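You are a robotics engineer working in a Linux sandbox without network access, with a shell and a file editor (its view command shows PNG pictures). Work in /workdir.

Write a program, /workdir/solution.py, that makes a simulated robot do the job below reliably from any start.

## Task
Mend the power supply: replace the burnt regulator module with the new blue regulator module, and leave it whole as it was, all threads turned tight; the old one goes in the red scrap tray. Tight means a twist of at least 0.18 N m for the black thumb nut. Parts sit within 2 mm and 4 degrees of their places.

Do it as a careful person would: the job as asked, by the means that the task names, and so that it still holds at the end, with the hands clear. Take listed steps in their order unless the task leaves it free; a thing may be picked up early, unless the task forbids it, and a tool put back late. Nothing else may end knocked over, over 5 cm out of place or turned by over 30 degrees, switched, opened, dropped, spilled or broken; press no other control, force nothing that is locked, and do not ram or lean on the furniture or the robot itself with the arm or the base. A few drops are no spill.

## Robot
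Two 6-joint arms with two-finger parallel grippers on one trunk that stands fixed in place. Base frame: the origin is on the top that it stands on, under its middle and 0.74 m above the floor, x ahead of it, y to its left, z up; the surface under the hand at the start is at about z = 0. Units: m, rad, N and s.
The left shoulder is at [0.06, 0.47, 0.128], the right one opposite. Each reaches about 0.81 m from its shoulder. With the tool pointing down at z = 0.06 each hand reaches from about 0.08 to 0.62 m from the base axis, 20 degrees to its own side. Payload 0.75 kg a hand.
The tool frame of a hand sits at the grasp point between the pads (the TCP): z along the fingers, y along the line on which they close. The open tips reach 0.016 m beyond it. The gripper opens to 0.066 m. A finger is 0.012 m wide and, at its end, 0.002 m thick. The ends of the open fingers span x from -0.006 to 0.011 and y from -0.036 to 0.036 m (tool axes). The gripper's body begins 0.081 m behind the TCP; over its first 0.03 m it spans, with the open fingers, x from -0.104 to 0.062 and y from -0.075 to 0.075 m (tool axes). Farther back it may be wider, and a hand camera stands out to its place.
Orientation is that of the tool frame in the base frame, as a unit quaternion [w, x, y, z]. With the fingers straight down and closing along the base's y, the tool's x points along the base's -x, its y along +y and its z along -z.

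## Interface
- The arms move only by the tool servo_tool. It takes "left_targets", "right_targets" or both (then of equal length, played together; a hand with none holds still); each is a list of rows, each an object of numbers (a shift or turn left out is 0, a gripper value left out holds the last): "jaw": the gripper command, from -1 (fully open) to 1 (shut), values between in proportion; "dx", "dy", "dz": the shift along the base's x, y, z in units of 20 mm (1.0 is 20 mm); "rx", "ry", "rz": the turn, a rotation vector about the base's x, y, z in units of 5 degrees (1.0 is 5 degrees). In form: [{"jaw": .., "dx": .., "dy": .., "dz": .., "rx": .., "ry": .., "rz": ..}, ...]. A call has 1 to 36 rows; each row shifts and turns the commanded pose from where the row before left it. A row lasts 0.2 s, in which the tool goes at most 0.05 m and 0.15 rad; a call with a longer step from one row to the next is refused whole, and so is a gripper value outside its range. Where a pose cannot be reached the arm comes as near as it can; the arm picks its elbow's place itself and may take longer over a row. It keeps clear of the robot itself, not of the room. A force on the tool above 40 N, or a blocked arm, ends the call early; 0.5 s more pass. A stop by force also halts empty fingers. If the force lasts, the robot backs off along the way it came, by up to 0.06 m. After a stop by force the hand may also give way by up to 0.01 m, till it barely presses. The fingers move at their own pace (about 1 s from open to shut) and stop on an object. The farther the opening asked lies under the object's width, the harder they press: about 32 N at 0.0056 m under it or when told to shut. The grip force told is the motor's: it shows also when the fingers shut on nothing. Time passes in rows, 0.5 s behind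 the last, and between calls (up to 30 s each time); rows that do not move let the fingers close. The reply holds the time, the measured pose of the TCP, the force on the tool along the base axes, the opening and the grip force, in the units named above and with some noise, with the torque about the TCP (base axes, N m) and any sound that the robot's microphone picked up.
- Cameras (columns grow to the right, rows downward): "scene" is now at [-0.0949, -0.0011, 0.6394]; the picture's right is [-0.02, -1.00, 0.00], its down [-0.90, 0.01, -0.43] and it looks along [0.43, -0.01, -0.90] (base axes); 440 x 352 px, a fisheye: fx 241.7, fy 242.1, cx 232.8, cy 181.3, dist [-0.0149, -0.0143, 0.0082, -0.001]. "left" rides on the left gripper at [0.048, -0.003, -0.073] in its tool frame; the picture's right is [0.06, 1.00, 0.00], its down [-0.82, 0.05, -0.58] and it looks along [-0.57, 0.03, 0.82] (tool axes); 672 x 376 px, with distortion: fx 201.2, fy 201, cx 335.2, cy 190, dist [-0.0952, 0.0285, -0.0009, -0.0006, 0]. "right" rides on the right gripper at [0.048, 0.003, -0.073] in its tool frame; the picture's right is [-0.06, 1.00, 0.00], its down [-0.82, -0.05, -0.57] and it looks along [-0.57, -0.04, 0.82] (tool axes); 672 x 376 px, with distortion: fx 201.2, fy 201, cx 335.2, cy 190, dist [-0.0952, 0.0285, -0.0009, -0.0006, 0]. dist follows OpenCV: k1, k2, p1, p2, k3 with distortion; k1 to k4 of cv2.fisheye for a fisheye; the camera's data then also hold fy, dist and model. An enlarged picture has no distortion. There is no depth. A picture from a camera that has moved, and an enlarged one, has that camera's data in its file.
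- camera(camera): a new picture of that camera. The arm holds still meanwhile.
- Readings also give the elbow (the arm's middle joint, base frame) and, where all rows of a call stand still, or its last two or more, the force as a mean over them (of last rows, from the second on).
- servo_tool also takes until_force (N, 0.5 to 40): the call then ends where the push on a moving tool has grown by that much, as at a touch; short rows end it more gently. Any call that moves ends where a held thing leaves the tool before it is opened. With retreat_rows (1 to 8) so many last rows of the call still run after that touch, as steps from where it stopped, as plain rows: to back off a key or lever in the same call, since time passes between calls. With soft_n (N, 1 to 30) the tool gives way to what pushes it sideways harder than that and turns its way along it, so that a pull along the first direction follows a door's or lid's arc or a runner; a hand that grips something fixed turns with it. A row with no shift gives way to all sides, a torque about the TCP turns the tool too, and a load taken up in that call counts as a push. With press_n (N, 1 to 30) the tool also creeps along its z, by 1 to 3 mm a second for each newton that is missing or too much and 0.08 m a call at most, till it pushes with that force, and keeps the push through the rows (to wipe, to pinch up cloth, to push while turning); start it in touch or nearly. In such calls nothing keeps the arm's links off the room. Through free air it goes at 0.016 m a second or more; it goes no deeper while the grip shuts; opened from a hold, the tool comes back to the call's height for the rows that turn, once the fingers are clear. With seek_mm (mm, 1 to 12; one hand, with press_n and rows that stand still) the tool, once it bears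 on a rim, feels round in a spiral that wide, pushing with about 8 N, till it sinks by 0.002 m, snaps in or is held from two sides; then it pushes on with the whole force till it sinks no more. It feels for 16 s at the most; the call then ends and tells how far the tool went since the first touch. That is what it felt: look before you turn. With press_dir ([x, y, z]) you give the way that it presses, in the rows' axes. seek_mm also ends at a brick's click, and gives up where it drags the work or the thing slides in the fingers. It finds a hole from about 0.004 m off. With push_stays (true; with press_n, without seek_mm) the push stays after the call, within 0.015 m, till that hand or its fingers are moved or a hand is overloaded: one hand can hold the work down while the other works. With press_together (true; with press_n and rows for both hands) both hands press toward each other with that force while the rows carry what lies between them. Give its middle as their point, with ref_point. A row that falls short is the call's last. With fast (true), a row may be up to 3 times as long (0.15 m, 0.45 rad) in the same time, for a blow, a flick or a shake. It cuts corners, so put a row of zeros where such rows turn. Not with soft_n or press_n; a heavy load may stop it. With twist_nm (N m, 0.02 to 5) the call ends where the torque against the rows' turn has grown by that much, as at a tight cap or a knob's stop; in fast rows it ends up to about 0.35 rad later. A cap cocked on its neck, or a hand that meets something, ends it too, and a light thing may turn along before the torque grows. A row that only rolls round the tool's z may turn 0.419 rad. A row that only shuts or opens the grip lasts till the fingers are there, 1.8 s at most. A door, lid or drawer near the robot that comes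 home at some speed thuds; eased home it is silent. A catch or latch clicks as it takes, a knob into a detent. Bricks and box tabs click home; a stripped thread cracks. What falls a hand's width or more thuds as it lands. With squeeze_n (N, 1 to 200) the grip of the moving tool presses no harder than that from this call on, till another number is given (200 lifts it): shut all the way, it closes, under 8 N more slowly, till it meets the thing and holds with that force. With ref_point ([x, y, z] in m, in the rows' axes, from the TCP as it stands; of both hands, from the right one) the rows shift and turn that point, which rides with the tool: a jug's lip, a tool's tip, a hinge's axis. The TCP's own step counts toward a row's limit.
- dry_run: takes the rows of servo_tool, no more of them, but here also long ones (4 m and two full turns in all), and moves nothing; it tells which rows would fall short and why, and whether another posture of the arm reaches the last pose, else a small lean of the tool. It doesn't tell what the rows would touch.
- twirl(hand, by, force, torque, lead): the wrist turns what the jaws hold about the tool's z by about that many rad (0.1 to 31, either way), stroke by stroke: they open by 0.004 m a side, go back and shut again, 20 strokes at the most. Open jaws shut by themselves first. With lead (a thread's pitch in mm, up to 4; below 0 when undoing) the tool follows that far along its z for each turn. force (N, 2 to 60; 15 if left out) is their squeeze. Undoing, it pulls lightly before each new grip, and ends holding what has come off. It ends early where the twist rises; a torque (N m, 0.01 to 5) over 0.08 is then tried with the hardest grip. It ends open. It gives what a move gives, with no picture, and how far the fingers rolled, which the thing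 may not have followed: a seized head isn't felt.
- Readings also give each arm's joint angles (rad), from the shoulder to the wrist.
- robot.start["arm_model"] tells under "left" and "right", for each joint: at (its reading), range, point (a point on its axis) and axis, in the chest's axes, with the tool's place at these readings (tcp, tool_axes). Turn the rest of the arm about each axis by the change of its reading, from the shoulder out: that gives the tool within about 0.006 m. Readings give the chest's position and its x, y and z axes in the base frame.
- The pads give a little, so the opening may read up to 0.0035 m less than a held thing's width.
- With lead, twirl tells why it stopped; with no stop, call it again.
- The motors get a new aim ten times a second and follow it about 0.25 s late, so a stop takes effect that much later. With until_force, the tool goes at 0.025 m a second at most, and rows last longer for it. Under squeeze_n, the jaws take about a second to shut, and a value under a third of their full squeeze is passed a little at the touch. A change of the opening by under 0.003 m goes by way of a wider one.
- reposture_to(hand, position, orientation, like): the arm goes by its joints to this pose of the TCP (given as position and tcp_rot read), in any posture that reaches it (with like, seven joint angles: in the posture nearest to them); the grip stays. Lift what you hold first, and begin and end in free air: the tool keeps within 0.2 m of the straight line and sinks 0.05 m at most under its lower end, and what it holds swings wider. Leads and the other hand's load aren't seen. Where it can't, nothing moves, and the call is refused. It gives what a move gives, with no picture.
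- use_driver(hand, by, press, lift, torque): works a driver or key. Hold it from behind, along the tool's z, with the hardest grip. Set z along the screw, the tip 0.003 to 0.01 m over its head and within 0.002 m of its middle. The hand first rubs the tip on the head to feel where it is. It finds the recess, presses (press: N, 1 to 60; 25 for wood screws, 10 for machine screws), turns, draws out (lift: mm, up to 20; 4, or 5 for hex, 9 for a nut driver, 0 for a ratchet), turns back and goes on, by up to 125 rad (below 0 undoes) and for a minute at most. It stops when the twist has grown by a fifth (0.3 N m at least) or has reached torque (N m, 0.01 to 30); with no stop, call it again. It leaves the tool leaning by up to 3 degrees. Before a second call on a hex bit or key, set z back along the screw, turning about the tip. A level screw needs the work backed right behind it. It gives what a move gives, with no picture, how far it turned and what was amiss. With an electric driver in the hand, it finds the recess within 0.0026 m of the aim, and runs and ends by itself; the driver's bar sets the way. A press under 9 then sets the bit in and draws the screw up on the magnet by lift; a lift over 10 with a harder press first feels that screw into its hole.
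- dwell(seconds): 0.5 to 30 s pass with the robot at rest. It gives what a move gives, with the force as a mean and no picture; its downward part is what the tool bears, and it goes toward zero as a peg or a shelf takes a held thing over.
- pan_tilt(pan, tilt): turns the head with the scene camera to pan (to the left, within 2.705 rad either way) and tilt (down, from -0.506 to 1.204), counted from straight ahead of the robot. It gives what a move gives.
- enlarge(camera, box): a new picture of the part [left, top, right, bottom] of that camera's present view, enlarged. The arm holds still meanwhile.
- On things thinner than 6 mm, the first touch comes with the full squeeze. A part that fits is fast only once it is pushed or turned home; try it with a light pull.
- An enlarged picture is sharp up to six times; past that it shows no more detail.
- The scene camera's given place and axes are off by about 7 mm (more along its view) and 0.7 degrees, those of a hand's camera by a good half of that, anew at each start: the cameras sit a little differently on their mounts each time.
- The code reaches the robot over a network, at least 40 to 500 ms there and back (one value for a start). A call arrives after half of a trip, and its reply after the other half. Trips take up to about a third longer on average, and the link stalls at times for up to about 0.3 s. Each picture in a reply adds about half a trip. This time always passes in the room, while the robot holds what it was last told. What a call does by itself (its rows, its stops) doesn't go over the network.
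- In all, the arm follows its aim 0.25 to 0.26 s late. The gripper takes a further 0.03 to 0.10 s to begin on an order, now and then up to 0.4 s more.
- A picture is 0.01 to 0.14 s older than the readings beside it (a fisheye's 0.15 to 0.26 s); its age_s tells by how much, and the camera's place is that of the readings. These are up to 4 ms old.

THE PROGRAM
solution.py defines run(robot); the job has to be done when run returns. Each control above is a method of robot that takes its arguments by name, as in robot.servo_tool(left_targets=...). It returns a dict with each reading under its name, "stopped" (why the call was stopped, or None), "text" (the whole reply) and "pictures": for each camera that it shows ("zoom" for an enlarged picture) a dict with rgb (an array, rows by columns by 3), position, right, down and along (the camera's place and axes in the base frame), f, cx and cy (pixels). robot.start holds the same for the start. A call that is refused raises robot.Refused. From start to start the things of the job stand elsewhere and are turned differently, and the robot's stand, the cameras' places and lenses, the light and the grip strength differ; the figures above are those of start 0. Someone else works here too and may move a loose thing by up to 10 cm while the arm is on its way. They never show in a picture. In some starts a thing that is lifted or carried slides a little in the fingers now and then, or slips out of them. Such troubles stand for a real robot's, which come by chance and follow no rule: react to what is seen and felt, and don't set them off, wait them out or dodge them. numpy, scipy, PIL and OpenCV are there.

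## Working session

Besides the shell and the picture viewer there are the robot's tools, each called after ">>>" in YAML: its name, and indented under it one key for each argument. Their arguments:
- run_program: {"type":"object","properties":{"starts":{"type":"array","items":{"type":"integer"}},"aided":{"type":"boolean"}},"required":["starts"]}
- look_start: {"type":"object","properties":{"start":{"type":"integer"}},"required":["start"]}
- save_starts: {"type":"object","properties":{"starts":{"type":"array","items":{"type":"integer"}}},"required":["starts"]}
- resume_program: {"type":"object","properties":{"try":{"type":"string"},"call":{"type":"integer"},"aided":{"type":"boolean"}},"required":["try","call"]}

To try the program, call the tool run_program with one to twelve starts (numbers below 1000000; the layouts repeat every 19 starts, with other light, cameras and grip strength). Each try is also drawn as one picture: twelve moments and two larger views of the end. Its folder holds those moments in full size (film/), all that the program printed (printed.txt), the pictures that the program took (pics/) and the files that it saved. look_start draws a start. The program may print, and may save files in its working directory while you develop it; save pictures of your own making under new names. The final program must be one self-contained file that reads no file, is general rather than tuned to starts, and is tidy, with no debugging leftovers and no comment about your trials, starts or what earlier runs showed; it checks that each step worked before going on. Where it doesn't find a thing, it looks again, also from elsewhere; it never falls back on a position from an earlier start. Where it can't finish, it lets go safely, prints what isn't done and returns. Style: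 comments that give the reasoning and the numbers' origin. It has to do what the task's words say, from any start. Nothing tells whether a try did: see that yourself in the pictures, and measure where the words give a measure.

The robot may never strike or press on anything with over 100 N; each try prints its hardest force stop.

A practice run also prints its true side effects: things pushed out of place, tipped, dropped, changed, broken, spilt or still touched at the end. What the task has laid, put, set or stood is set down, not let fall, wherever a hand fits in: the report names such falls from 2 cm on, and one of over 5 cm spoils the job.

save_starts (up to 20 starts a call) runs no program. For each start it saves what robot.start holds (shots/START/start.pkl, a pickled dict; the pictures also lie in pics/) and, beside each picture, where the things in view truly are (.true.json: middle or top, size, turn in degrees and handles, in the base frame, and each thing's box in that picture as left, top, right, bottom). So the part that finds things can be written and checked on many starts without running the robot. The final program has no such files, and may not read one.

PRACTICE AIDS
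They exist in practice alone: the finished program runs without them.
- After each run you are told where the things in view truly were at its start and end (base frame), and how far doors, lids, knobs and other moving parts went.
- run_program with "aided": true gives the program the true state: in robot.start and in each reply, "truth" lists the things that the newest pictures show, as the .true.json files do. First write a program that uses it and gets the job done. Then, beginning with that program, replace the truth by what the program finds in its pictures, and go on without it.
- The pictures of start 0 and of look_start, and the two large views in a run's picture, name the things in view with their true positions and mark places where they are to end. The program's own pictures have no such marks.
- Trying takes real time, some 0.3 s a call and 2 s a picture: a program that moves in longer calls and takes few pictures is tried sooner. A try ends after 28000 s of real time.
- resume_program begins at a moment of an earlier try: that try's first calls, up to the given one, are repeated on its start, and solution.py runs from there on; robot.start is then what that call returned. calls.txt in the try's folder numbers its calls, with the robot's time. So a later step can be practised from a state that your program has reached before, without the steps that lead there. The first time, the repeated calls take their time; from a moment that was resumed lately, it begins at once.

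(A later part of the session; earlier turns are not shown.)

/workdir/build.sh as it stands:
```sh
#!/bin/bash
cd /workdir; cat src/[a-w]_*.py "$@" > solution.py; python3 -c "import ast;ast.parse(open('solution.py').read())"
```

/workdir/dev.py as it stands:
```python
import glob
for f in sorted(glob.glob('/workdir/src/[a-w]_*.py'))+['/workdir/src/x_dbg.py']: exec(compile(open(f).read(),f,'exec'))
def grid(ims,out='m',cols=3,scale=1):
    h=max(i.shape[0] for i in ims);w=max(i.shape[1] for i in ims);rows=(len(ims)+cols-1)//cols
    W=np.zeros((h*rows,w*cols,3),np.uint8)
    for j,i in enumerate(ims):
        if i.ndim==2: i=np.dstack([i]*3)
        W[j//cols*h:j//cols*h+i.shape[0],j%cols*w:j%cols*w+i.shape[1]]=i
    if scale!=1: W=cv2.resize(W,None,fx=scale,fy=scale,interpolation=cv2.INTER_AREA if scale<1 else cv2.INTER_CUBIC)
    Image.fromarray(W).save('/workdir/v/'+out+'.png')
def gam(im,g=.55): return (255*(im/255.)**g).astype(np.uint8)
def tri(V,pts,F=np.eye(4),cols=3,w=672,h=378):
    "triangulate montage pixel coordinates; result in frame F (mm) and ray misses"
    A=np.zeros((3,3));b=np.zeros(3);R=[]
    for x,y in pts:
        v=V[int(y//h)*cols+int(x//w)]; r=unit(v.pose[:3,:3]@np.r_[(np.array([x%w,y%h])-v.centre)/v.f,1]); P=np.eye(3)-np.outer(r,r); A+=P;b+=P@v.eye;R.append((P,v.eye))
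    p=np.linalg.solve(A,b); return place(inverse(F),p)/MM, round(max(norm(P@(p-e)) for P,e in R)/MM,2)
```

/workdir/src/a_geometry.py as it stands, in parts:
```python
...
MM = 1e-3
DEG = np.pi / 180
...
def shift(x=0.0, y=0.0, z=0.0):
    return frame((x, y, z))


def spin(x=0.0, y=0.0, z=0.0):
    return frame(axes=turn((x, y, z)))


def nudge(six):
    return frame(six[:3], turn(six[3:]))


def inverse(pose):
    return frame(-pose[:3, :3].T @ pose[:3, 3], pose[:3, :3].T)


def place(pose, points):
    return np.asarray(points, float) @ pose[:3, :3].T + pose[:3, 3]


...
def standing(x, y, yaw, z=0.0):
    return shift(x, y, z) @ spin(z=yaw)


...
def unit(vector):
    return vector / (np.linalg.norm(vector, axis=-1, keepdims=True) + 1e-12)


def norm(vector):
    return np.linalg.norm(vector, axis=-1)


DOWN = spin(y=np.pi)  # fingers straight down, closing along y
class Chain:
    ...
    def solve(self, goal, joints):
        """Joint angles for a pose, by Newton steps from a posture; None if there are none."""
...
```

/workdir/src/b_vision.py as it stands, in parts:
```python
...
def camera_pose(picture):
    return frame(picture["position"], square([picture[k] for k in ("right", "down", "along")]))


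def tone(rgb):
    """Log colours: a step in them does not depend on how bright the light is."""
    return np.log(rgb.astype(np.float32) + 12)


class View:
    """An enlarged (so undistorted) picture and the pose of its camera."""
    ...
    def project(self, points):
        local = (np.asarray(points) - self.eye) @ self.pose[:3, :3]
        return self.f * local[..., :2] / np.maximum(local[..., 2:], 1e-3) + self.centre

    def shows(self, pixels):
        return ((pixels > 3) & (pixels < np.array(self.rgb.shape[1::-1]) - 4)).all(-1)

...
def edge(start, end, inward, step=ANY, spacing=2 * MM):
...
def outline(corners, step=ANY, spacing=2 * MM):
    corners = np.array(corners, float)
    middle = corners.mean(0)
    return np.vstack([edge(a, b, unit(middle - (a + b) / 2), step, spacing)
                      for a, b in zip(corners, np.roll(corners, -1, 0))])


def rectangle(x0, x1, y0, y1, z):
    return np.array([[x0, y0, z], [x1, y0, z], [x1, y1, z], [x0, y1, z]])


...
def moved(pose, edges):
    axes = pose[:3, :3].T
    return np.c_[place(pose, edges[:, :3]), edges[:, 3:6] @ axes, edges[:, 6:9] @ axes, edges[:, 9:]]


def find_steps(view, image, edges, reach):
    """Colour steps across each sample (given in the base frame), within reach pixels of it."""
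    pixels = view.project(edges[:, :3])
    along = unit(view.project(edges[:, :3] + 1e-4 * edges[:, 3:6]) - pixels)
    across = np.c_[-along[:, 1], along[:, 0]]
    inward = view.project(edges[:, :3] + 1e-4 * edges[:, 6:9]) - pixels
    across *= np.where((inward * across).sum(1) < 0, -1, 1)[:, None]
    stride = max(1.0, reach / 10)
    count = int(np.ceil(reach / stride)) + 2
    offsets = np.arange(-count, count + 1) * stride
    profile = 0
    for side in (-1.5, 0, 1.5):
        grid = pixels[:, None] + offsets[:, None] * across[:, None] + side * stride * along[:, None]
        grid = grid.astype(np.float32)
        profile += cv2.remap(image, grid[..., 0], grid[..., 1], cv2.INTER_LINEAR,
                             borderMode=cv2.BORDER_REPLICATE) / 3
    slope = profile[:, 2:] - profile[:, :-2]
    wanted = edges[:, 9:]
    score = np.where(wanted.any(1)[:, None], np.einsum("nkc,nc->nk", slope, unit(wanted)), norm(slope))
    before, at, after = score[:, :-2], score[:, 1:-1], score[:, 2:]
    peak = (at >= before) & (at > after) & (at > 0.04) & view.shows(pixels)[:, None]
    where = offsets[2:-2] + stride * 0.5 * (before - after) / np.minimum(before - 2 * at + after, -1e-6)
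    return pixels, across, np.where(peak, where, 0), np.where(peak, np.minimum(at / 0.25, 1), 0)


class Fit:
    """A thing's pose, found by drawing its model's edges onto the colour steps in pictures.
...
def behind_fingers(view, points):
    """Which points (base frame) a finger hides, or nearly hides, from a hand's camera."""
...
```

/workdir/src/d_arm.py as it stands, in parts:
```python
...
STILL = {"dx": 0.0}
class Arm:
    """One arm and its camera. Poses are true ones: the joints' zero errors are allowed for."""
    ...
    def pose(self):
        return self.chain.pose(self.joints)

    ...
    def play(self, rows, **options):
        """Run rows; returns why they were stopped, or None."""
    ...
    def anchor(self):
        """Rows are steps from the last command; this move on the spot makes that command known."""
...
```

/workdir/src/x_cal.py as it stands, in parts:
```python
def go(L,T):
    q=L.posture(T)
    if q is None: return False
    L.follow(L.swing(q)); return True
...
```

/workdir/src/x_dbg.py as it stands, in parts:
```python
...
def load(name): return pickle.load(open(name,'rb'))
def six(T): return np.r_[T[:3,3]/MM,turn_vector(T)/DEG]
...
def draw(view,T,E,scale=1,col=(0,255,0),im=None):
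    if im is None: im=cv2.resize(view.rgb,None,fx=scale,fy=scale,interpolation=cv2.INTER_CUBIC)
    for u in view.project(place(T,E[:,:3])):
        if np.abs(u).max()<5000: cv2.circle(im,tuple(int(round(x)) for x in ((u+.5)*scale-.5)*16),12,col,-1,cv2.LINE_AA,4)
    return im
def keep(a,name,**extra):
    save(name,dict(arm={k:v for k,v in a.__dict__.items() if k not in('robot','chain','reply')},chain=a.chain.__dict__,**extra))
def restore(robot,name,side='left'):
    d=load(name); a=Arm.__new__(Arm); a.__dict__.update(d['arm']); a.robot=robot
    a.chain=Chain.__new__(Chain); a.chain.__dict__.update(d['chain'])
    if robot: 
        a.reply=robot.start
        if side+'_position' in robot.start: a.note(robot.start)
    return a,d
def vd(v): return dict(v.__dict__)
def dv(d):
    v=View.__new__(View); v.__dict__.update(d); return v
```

View /workdir/v/m.png

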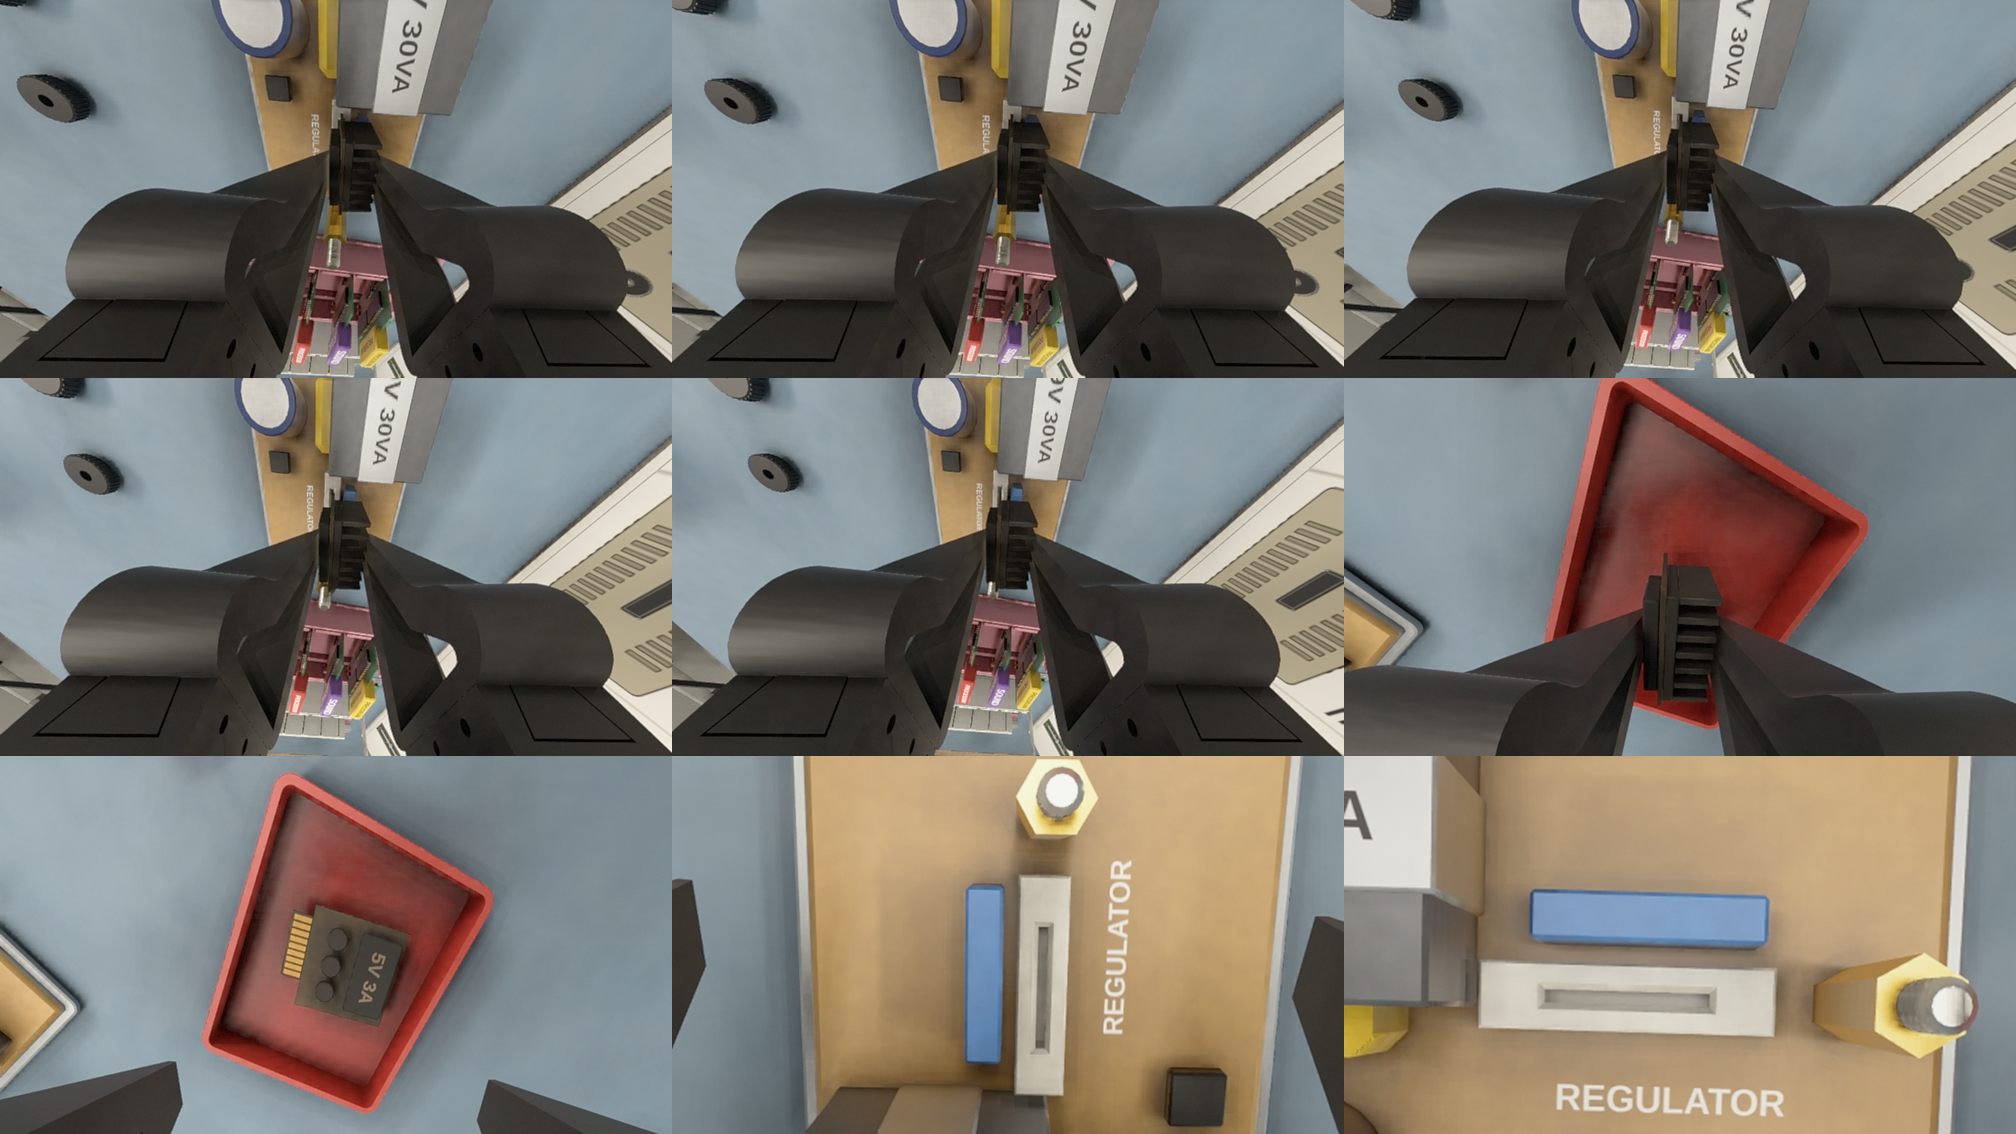

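View /workdir/v/n.png

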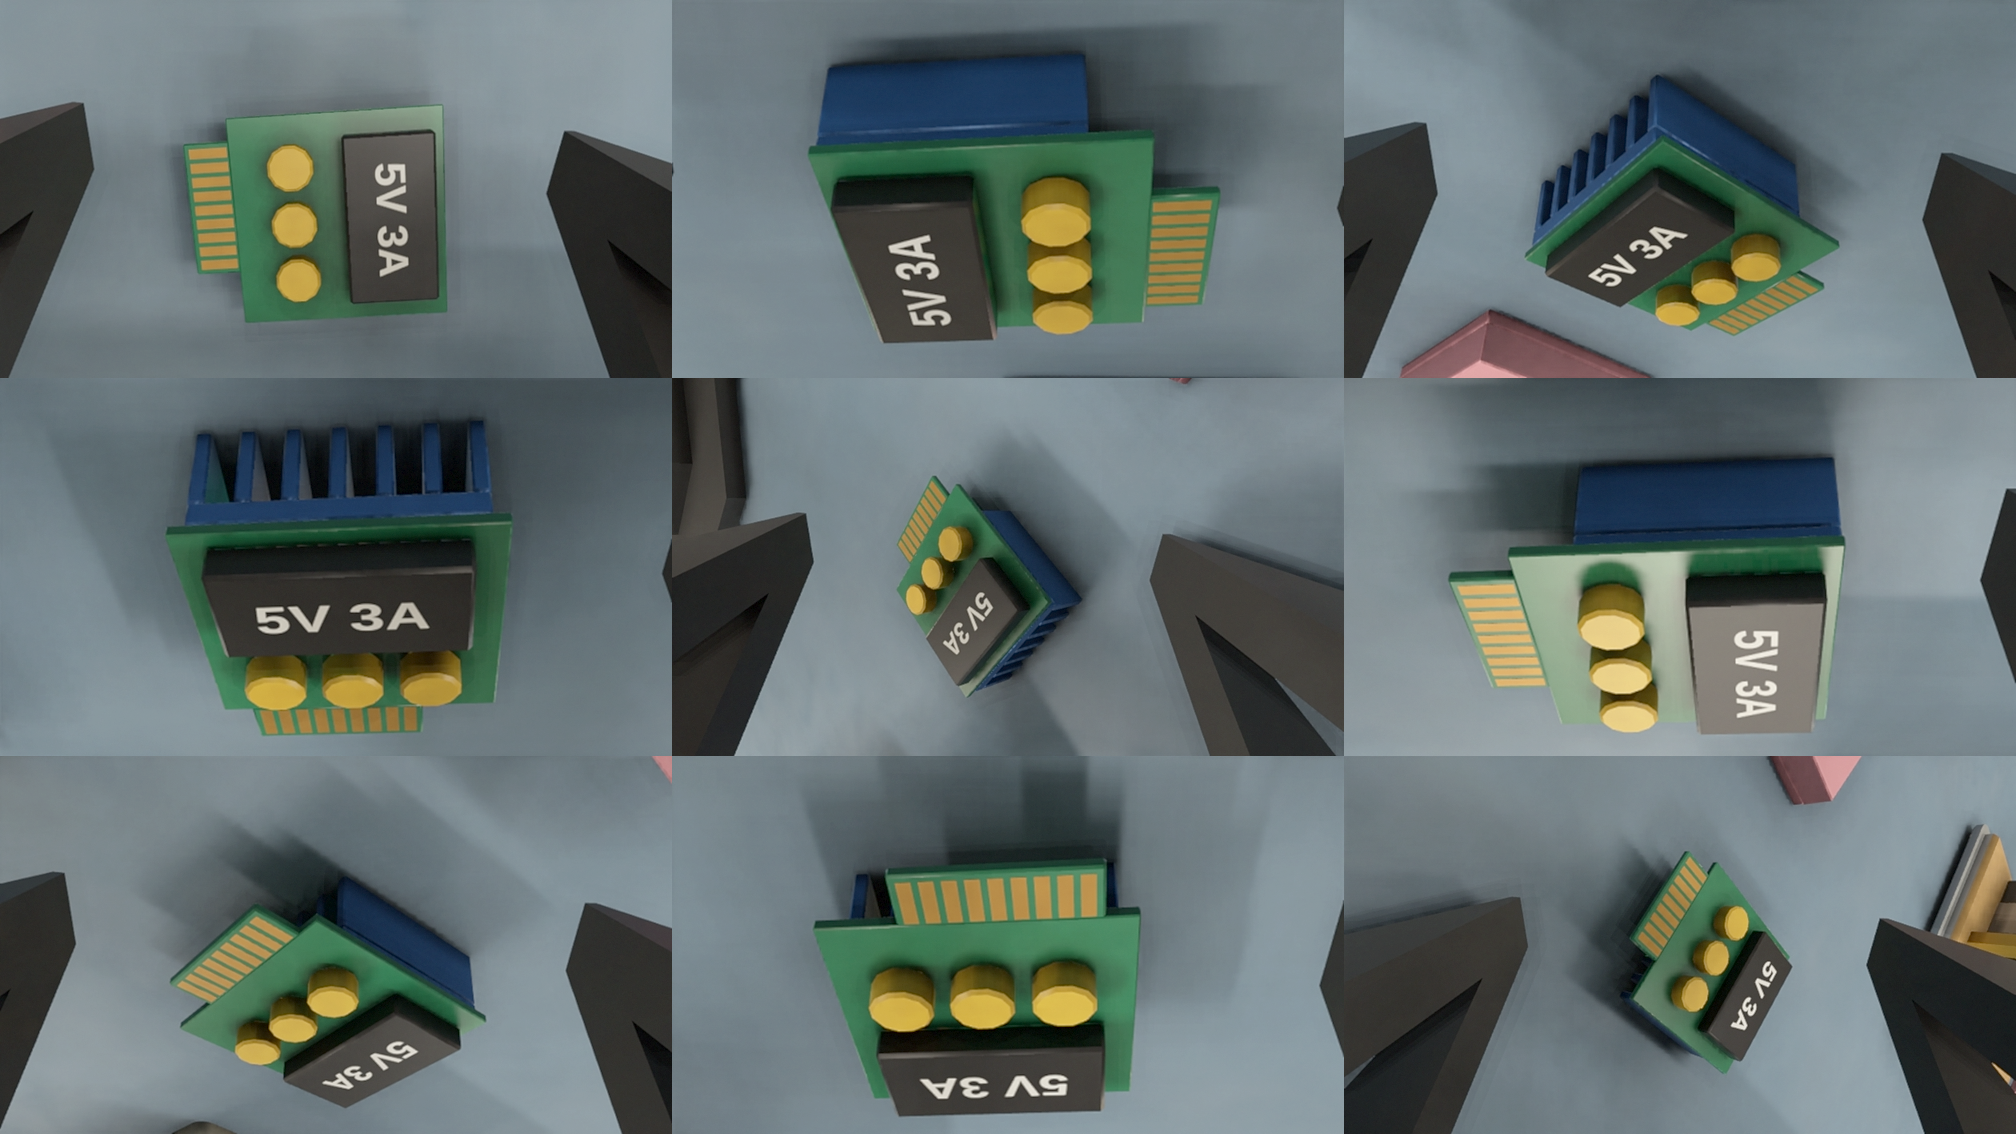

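```bash
cd /workdir && cat > src/x_e12.py <<'E'
def run(robot):
    L=Arm(robot,'left'); L.anchor(); V=[]
    robot.pan_tilt(pan=.2,tilt=.55)
    for k,R in enumerate([spin(z=0),spin(z=1.57),spin(z=-1.57),spin(z=.2)@spin(y=.7)@spin(z=1.57),spin(z=.2)@spin(y=.7)@spin(z=-1.57),spin(z=-.3)@spin(y=.7)]):
        T=shift(.36,.1,.2)@R@DOWN
        if not go(L,T): print('skip');continue
        L.play([STILL]*2)
        p=robot.enlarge(camera='scene',box=[150,110,310,270])['pictures']['zoom']; v=View(p,camera_pose(p),L.pose,L.reading,L.opening); V.append(vd(v))
    keep(L,'a.pkl',V=V)
E
./build.sh src/x_dbg.py src/x_cal.py src/x_e12.py
python3 - <<'E'
import json
for s in range(19):
    for c in('scene','left','right'):
        T=[t for t in json.load(open(f'/workdir/shots/{s}/pics/000_{c}.true.json'))['things'] if t['name']=='power supply leaflet']
        if T: print(s,T[0]['centre'],T[0]['size'],T[0]['yaw']);break
E
```

```text
2 [0.529, 0.312, 0.133] [0.42, 0.193, 0.265] -75.0
8 [0.638, 0.165, 0.133] [0.42, 0.193, 0.265] -99.0
10 [0.63, 0.242, 0.133] [0.42, 0.193, 0.265] -79.0
13 [0.594, 0.274, 0.133] [0.42, 0.193, 0.265] -92.0
14 [0.583, 0.319, 0.133] [0.42, 0.193, 0.265] -98.0
16 [0.577, 0.258, 0.133] [0.42, 0.193, 0.265] -87.0
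```

>>> run_program:
  starts: [8]
  aided: true

```text
start 8: the program ran to its end; ended at 38 s after 17 calls; force stops 0; side effects: none; picture: runs/021_start8/film.png
truly, at the start (base frame, m): power supply chassis middle [0.324, 0.06, 0.042], turned -80.0 degrees; power supply cover middle [0.324, 0.06, 0.053], turned -80.0 degrees; blue regulator module middle [0.199, 0.243, 0.01], turned -176.0 degrees; black thumb nut middle [0.314, 0.117, 0.079], turned -80.0 degrees; black thumb nut middle [0.333, 0.003, 0.079], turned -80.0 degrees; red scrap tray top [0.4, 0.259, 0.004], turned 128.0 degrees; holding bar middle [0.34, -0.423, 0.018], turned -90.0 degrees; pink bar rest middle [0.34, -0.423, 0.007], turned -90.0 degrees; red scrap tray middle [0.4, 0.259, 0.014], turned -52.0 degrees; pink module holder middle [0.285, 0.265, 0.011], turned -90.0 degrees; computer leaflet middle [0.614, -0.298, 0.133], turned -90.0 degrees; power supply leaflet middle [0.638, 0.165, 0.133], turned -99.0 degrees; green blade fuse middle [0.452, -0.172, 0.024], turned -90.0 degrees; program card middle [0.394, -0.127, 0.044], turned -90.0 degrees; sound card middle [0.362, -0.127, 0.044], turned -90.0 degrees; processor card middle [0.33, -0.127, 0.044], turned -90.0 degrees
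truly, at the end (base frame, m): power supply chassis middle [0.324, 0.06, 0.042], turned -80.0 degrees; power supply cover middle [0.324, 0.06, 0.053], turned -80.0 degrees; blue regulator module middle [0.199, 0.243, 0.01], turned -176.0 degrees; black thumb nut middle [0.314, 0.117, 0.079], turned -80.0 degrees; black thumb nut middle [0.333, 0.003, 0.079], turned -80.0 degrees; red scrap tray top [0.4, 0.259, 0.004], turned 128.0 degrees; holding bar middle [0.34, -0.423, 0.018], turned -90.0 degrees; pink bar rest middle [0.34, -0.423, 0.007], turned -90.0 degrees; red scrap tray middle [0.4, 0.259, 0.014], turned -52.0 degrees; spacer sleeve middle [0.452, -0.078, 0.046], turned 90.0 degrees; pink module holder middle [0.285, 0.265, 0.011], turned -90.0 degrees; sound card middle [0.362, -0.127, 0.044], turned -90.0 degrees; program card middle [0.394, -0.127, 0.044], turned -90.0 degrees; processor card middle [0.33, -0.127, 0.044], turned -90.0 degrees; serial card middle [0.298, -0.127, 0.044], turned -90.0 degrees; spacer sleeve middle [0.452, -0.124, 0.046], turned 90.0 degrees
skip
```

```bash
cd /workdir && cat > t8.py <<'E'
from dev import *
L,d=restore(None,'runs/021_start8/a.pkl'); V=[dv(v) for v in d['V']]
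ims=[]
for v in V:
    im=cv2.resize(gam(v.rgb,.5),None,fx=1.5,fy=1.5,interpolation=cv2.INTER_CUBIC)
    E=np.vstack([outline(rectangle(-.104,.062,-.075,.075,z),spacing=.004) for z in(-.081,-.111)]+[edge((0,0,0),(0,0,-.2),(1,0,0),spacing=.01)])
    ims.append(draw(v,v.tool,E,1.5,im=im))
grid(ims)
E
python3 t8.py
```

```text
(no output)
```

View /workdir/v/m.png

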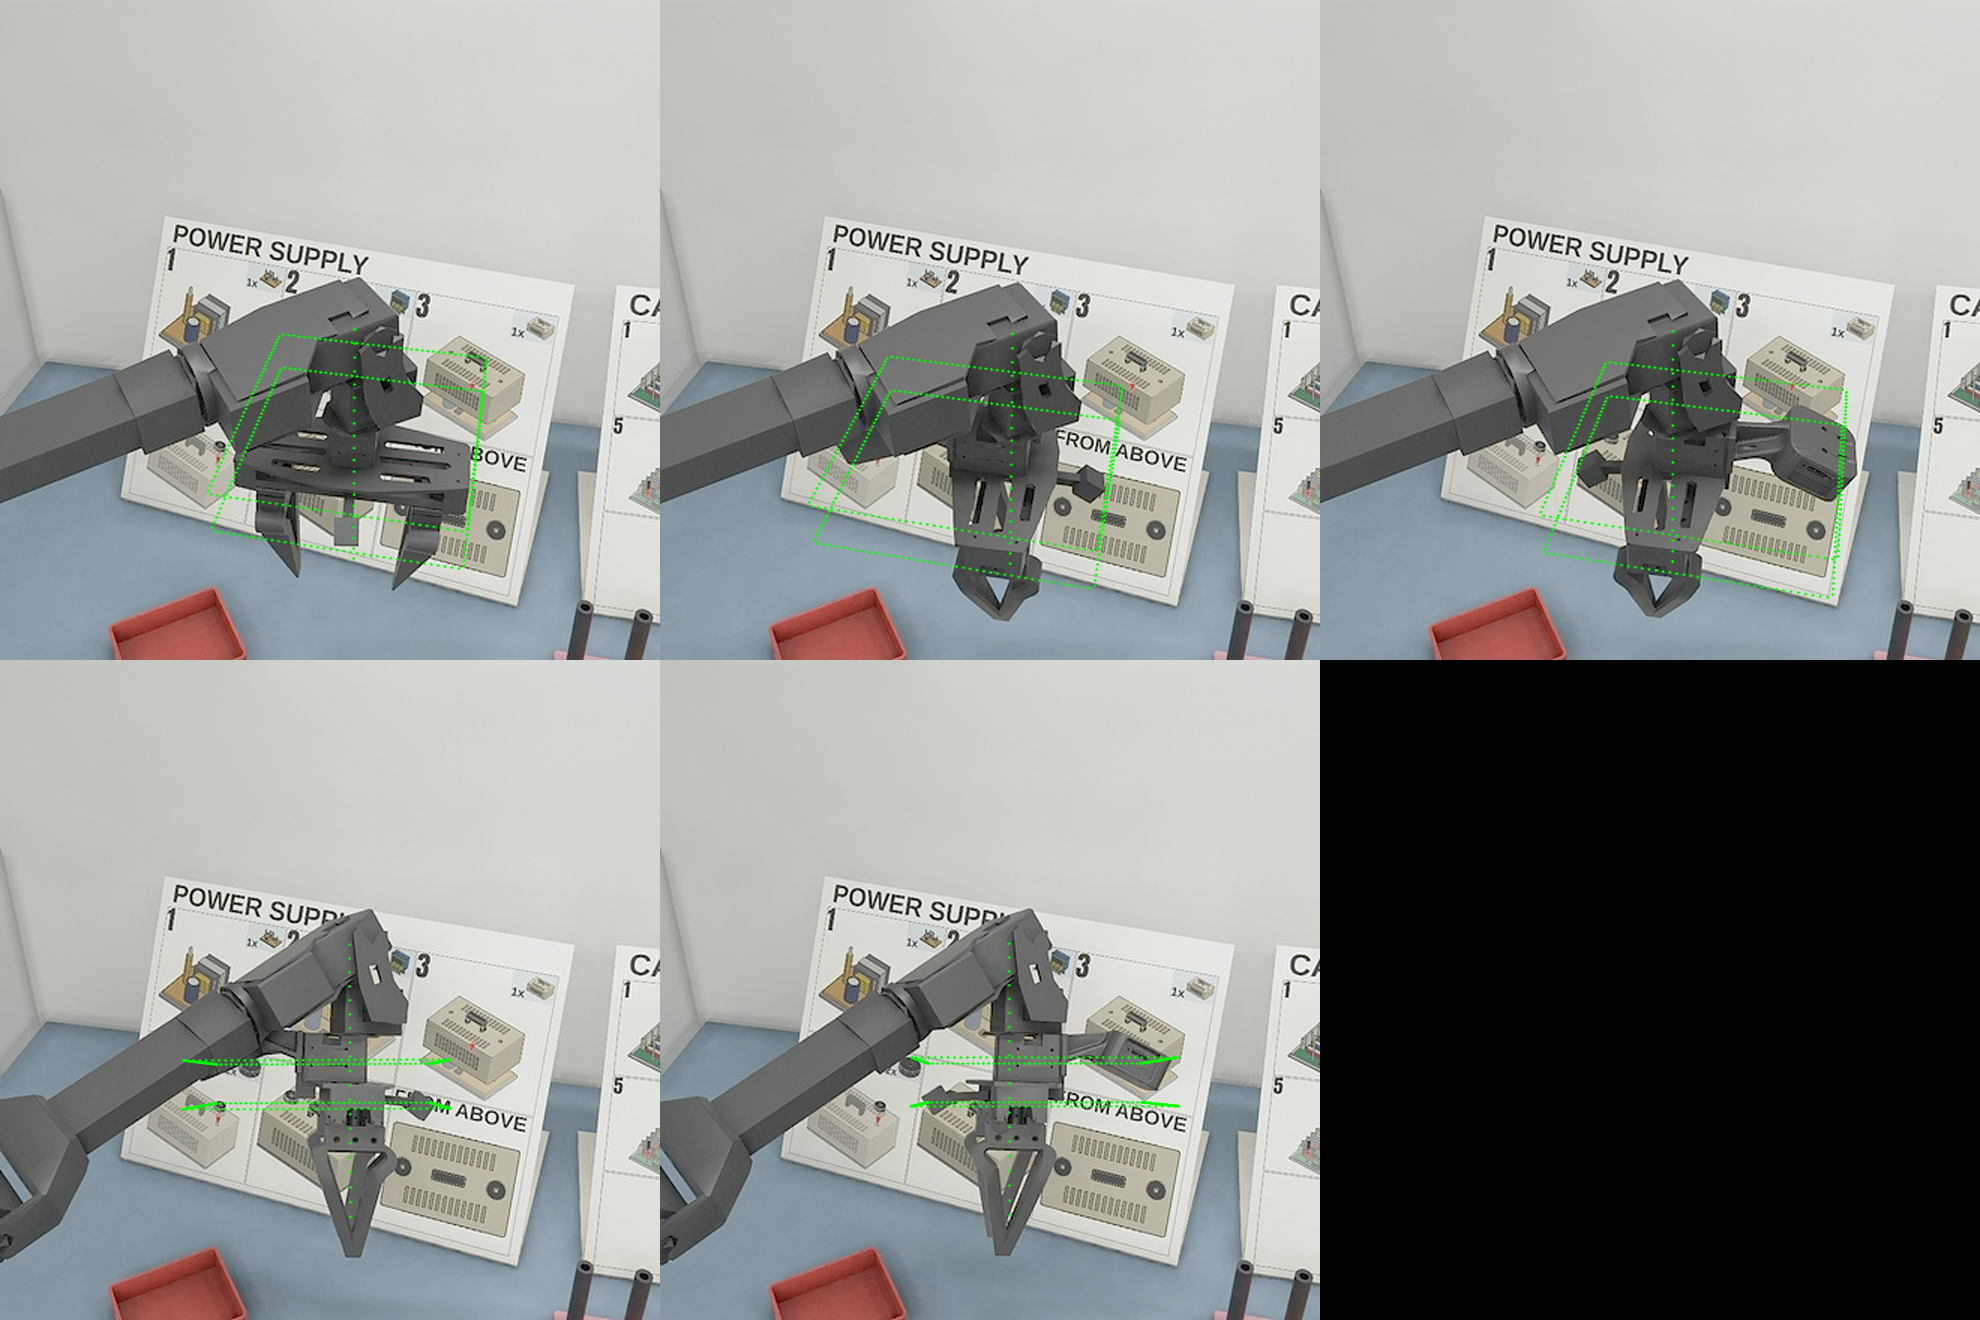

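```bash
cd /workdir
python3 - <<'E'
s=open('src/b_vision.py').read()
s=s.replace('''def find_steps(''','''TABLE = (92, 112, 128)  # the mat's colour; the other colours are given as they look beside it


def prism(polygon, low, high, colour, axis=2):
    """A convex part: a polygon drawn out along an axis (all in mm)."""
    return [np.insert(np.array(polygon, float), axis, level, 1) * MM for level in (low, high)] + [colour]


def box(x0, x1, y0, y1, z0, z1, colour):
    return prism([(x0, y0), (x1, y0), (x1, y1), (x0, y1)], z0, z1, colour)


def rod(a, b, radius, low, high, colour, sides=16, axis=2):
    angles = np.arange(sides) * 2 * np.pi / sides
    return prism(np.c_[a + radius * np.sin(angles), b + radius * np.cos(angles)], low, high, colour, axis)


class Solid:
    """A thing's shape and colours, as convex parts that rays can be cast at."""

    def __init__(self, *parts, spacing=2.3 * MM):
        planes, colours, samples, self.firsts = [], [], [], []
        for bottom, top, colour in parts:
            middle = (bottom.mean(0) + top.mean(0)) / 2
            sides = list(zip(bottom, np.roll(bottom, -1, 0), top, np.roll(top, -1, 0)))
            self.firsts.append(len(planes))
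            for a, b, c, *_ in [bottom, top] + sides:
                normal = unit(np.cross(b - a, c - a) * 1e6)
                normal *= np.sign(normal @ (a - middle))
                planes.append([*normal, normal @ a])
                colours.append(colour)
            for a, b, c, d in sides:
                samples += [edge(*ends, (0, 0, 0), spacing=spacing)[:, :6] for ends in ((a, b), (c, d), (a, c))
                            if norm(ends[0] - ends[1]) > 0.5 * MM]
        self.parts, self.planes, self.colours = parts, np.array(planes, np.float32), np.array(colours, float)
        self.samples = np.vstack(samples)
        self.corners = np.vstack([np.vstack(part[:2]) for part in parts])
        self.middle = (self.corners.min(0) + self.corners.max(0)) / 2

    def cast(self, pose, eye, rays):
        """How far each ray (base frame) goes till it hits, and the colour there, lit from above."""
        normals = self.planes[:, :3]
        slope = (rays @ pose[:3, :3]).astype(np.float32) @ normals.T + np.float32(1e-12)
        reach = (self.planes[:, 3] - normals @ place(inverse(pose), eye).astype(np.float32)) / slope
        entering = np.where(slope < 0, reach, -np.inf)
        near = np.maximum.reduceat(entering, self.firsts, 1)
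        far = np.minimum.reduceat(np.where(slope > 0, reach, np.inf), self.firsts, 1)
        depth = np.where((near < far) & (near > 0), near, np.inf).min(1)
        face = (entering == depth[:, None]).argmax(1)
        light = 0.65 + 0.35 * np.maximum(normals[face] @ pose[2, :3], -0.5)
        return depth, np.where(np.isfinite(depth)[:, None], self.colours[face] * light[:, None], TABLE)

    def edges(self, view, pose, others=()):
        """The edges that show as a step of colour; others are (solid, pose) pairs near by."""
        points, along = place(pose, self.samples[:, :3]), self.samples[:, 3:] @ pose[:3, :3].T
        keep = np.flatnonzero(view.shows(view.project(points)) & ~behind_fingers(view, points))
        sight = points[keep] - view.eye
        distance, across = norm(sight), unit(np.cross(sight, along[keep]))
        step = across * np.maximum(0.2 * MM, 1.5 * distance / view.f)[:, None]
        rays = unit(np.r_[sight + step, sight - step])
        depth, colour = self.cast(pose, view.eye, rays)
        for other, where in others:
            nearer, its_colour = other.cast(where, view.eye, rays)
            depth, colour = np.minimum(depth, nearer), np.where((nearer < depth)[:, None], its_colour, colour)
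        change = np.subtract(*np.split(tone(colour), 2))
        shown = np.abs(np.minimum(*np.split(depth, 2)) - distance) < MM + 4 * norm(step)
        shown &= (norm(change) > 0.3) & (norm(np.cross(unit(sight), along[keep])) > 0.3)
        return np.c_[self.samples[keep], across @ pose[:3, :3], change][shown]


def find_steps(''')
open('src/b_vision.py','w').write(s)
E
cat >> dev.py <<'E'
def dimfit(make,dims,views,pose,fixed=(),reaches=(2,1.5,1,.6,.4,.4),nuis=(.3*MM,.1*DEG)):
    "fit a Solid's dimensions (dict, mm), its pose and small per-view corrections"
    names=[k for k in dims if k not in fixed]; n=len(names); P=[np.eye(4)]*len(views); X=np.zeros((len(views),6)); d0=dict(dims)
    for reach in reaches:
        S=make(**dims); G=[(make(**{**dims,k:dims[k]+1e-3}).samples[:,:3]-S.samples[:,:3])/1e-3 for k in names]
        idx={tuple(np.round(s,9)):i for i,s in enumerate(S.samples)}
        N=n+6+6*len(views); H=np.zeros((N,N)); b=np.zeros(N); tot=m=0
        for j,v in enumerate(views):
            T=pose@nudge(X[j]); E=S.edges(v,T)
            if not len(E): continue
            I=[idx[tuple(np.round(e[:6],9))] for e in E]
            span=max(2.5,reach*MM*v.f/norm(T[:3,3]-v.eye)); im=cv2.GaussianBlur(tone(v.rgb),(0,0),max(.7,span/10))
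            px,ac,wh,st=find_steps(v,im,moved(T,E),span); w=st/(1+(wh/(span/2))**2)**2; k=np.arange(len(E)),w.argmax(1); miss,w=wh[k],w[k]
            loc=(place(T,E[:,:3])-v.eye)@v.pose[:3,:3]; sl=v.f/loc[:,2:]*np.c_[ac,-(ac*loc[:,:2]).sum(1)/loc[:,2]]@v.pose[:3,:3].T@T[:3,:3]
            J=np.zeros((len(E),N)); J[:,:n]=np.array([(sl*g[I]).sum(1) for g in G]).T; J6=np.c_[sl,np.cross(E[:,:3],sl)]; J[:,n:n+6]=J6; J[:,n+6+6*j:n+12+6*j]=J6
            H+=J.T@(J*w[:,None]); b+=J.T@(w*miss); tot+=len(E); m+=((abs(miss)<1.5)&(w>.1)).sum()
        pr=np.r_[np.full(n,1/2**2),[1/.005**2]*3,[1/.05**2]*3,np.tile([1/nuis[0]**2]*3+[1/nuis[1]**2]*3,len(views))]*4
        b[n+6:]-=pr[n+6:]*X.ravel(); x=np.linalg.solve(H+np.diag(pr),b)
        dims={**dims,**{k:dims[k]+x[i] for i,k in enumerate(names)}}; pose=pose@nudge(x[n:n+6]); X+=x[n+6:].reshape(-1,6)
    sd=np.sqrt(np.diag(np.linalg.inv(H+np.diag(pr))))
    print(m,tot,six(pose)); print(', '.join('%s=%.1f%s'%(k,dims[k],'?' if sd[i]>.3 else '') for i,k in enumerate(names)))
    return dims,pose,[pose@nudge(x) for x in X]
def colours(S,views,poses):
    out={}
    for v,T in zip(views,poses):
        u=np.mgrid[4:668:5,4:374:5].reshape(2,-1).T; r=unit(np.c_[(u-v.centre)/v.f,np.ones(len(u))]@v.pose[:3,:3].T); d,c=S.cast(T,v.eye,r)
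        ok=~behind_fingers(v,v.eye+r*.2)
        for k,p in zip(np.round(c[ok]).astype(int),v.rgb[u[ok,1],u[ok,0]]): out.setdefault(tuple(map(int,k)),[]).append(p)
    for k,p in sorted(out.items(),key=lambda a:-len(a[1]))[:26]: print(k,len(p),np.median(p,0))
E
cat > t11.py <<'E'
from dev import *
d=load('runs/020_start8/s6.pkl'); B=[dv(v) for v in d['B']]
G,K,Y,BL,AU=(50,115,75),(45,40,38),(200,160,55),(25,70,130),(160,135,60)
def make(tx,tz,px,pz,t,cx,cy,cz0,cz1,kx,kz,kr,ky,sx,sz0,sz1,sy,fy,fw):
    return Solid(box(-tx,tx,-t,t,0,tz,G),box(-px,px,-t,t,tz,pz,G),box(-cx,cx,-cy,-t,cz0,cz1,K),*[rod(x,kz,kr,-ky,-t,Y,12,1) for x in(-kx,0,kx)],
      box(-sx,sx,t,sy,sz0,sz1,BL),*[box(x-fw,x+fw,sy,fy,sz0,sz1,BL) for x in np.linspace(fw-sx,sx-fw,7)],spacing=1.2345*MM)
dims=dict(tx=12,tz=8,px=19,pz=46,t=.8,cx=15,cy=5.3,cz0=28,cz1=44,kx=10,kz=18,kr=4,ky=5.3,sx=17,sz0=16,sz1=46,sy=3.8,fy=14.8,fw=.8)
T=standing(.199,.2455,-176*DEG,.0148)@spin(x=-np.pi/2)@shift(z=-.023)
S=make(**dims)
best=max((Fit(B[:1],standing(.199,.2455,a*DEG,.0148)@spin(x=-np.pi/2)@shift(z=-.023),S.edges,np.array([6,4,2,1])*MM) for a in(-176,4)),key=lambda f:f.matched); print(best.share)
T=Fit(B,best.pose,S.edges,np.array([3,2,1])*MM).pose
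dims,T,P=dimfit(make,dims,B,T,fixed=('t',))
S=make(**dims); print(place(T,S.corners)[:,2].min()/MM); colours(S,B,P)
grid([draw(v,p,S.edges(v,p),col=(255,0,0)) for v,p in zip(B,P)][1:7])
E
time python3 t11.py
```

```text
0.7360774818401937
3127 4169 [ 195.15  267.99   14.7    -4.88  125.17 -124.84]
tx=12.1, tz=7.9, px=18.9, pz=45.9, cx=14.9, cy=5.1, cz0=27.8, cz1=43.8, kx=10.0, kz=18.9, kr=3.9, ky=5.3, sx=16.8, sz0=15.2, sz1=45.8, sy=3.3, fy=15.3, fw=0.8
-0.7275320363836334
(92, 112, 128) 57654 [ 85.  99. 105.]
(50, 115, 75) 7831 [39. 87. 50.]
(45, 40, 38) 4598 [38. 36. 32.]
(16, 45, 84) 2494 [10. 28. 53.]
(29, 26, 25) 1358 [ 6. 10.  7.]
(200, 160, 55) 1334 [182. 142.  44.]
(130, 104, 36) 1093 [53. 43.  6.]
(16, 46, 85) 928 [10. 24. 44.]
(32, 75, 49) 595 [14. 42. 31.]
(33, 75, 49) 351 [15. 40. 31.]
real	0m4.225s
user	0m6.216s
sys	0m0.207s
```

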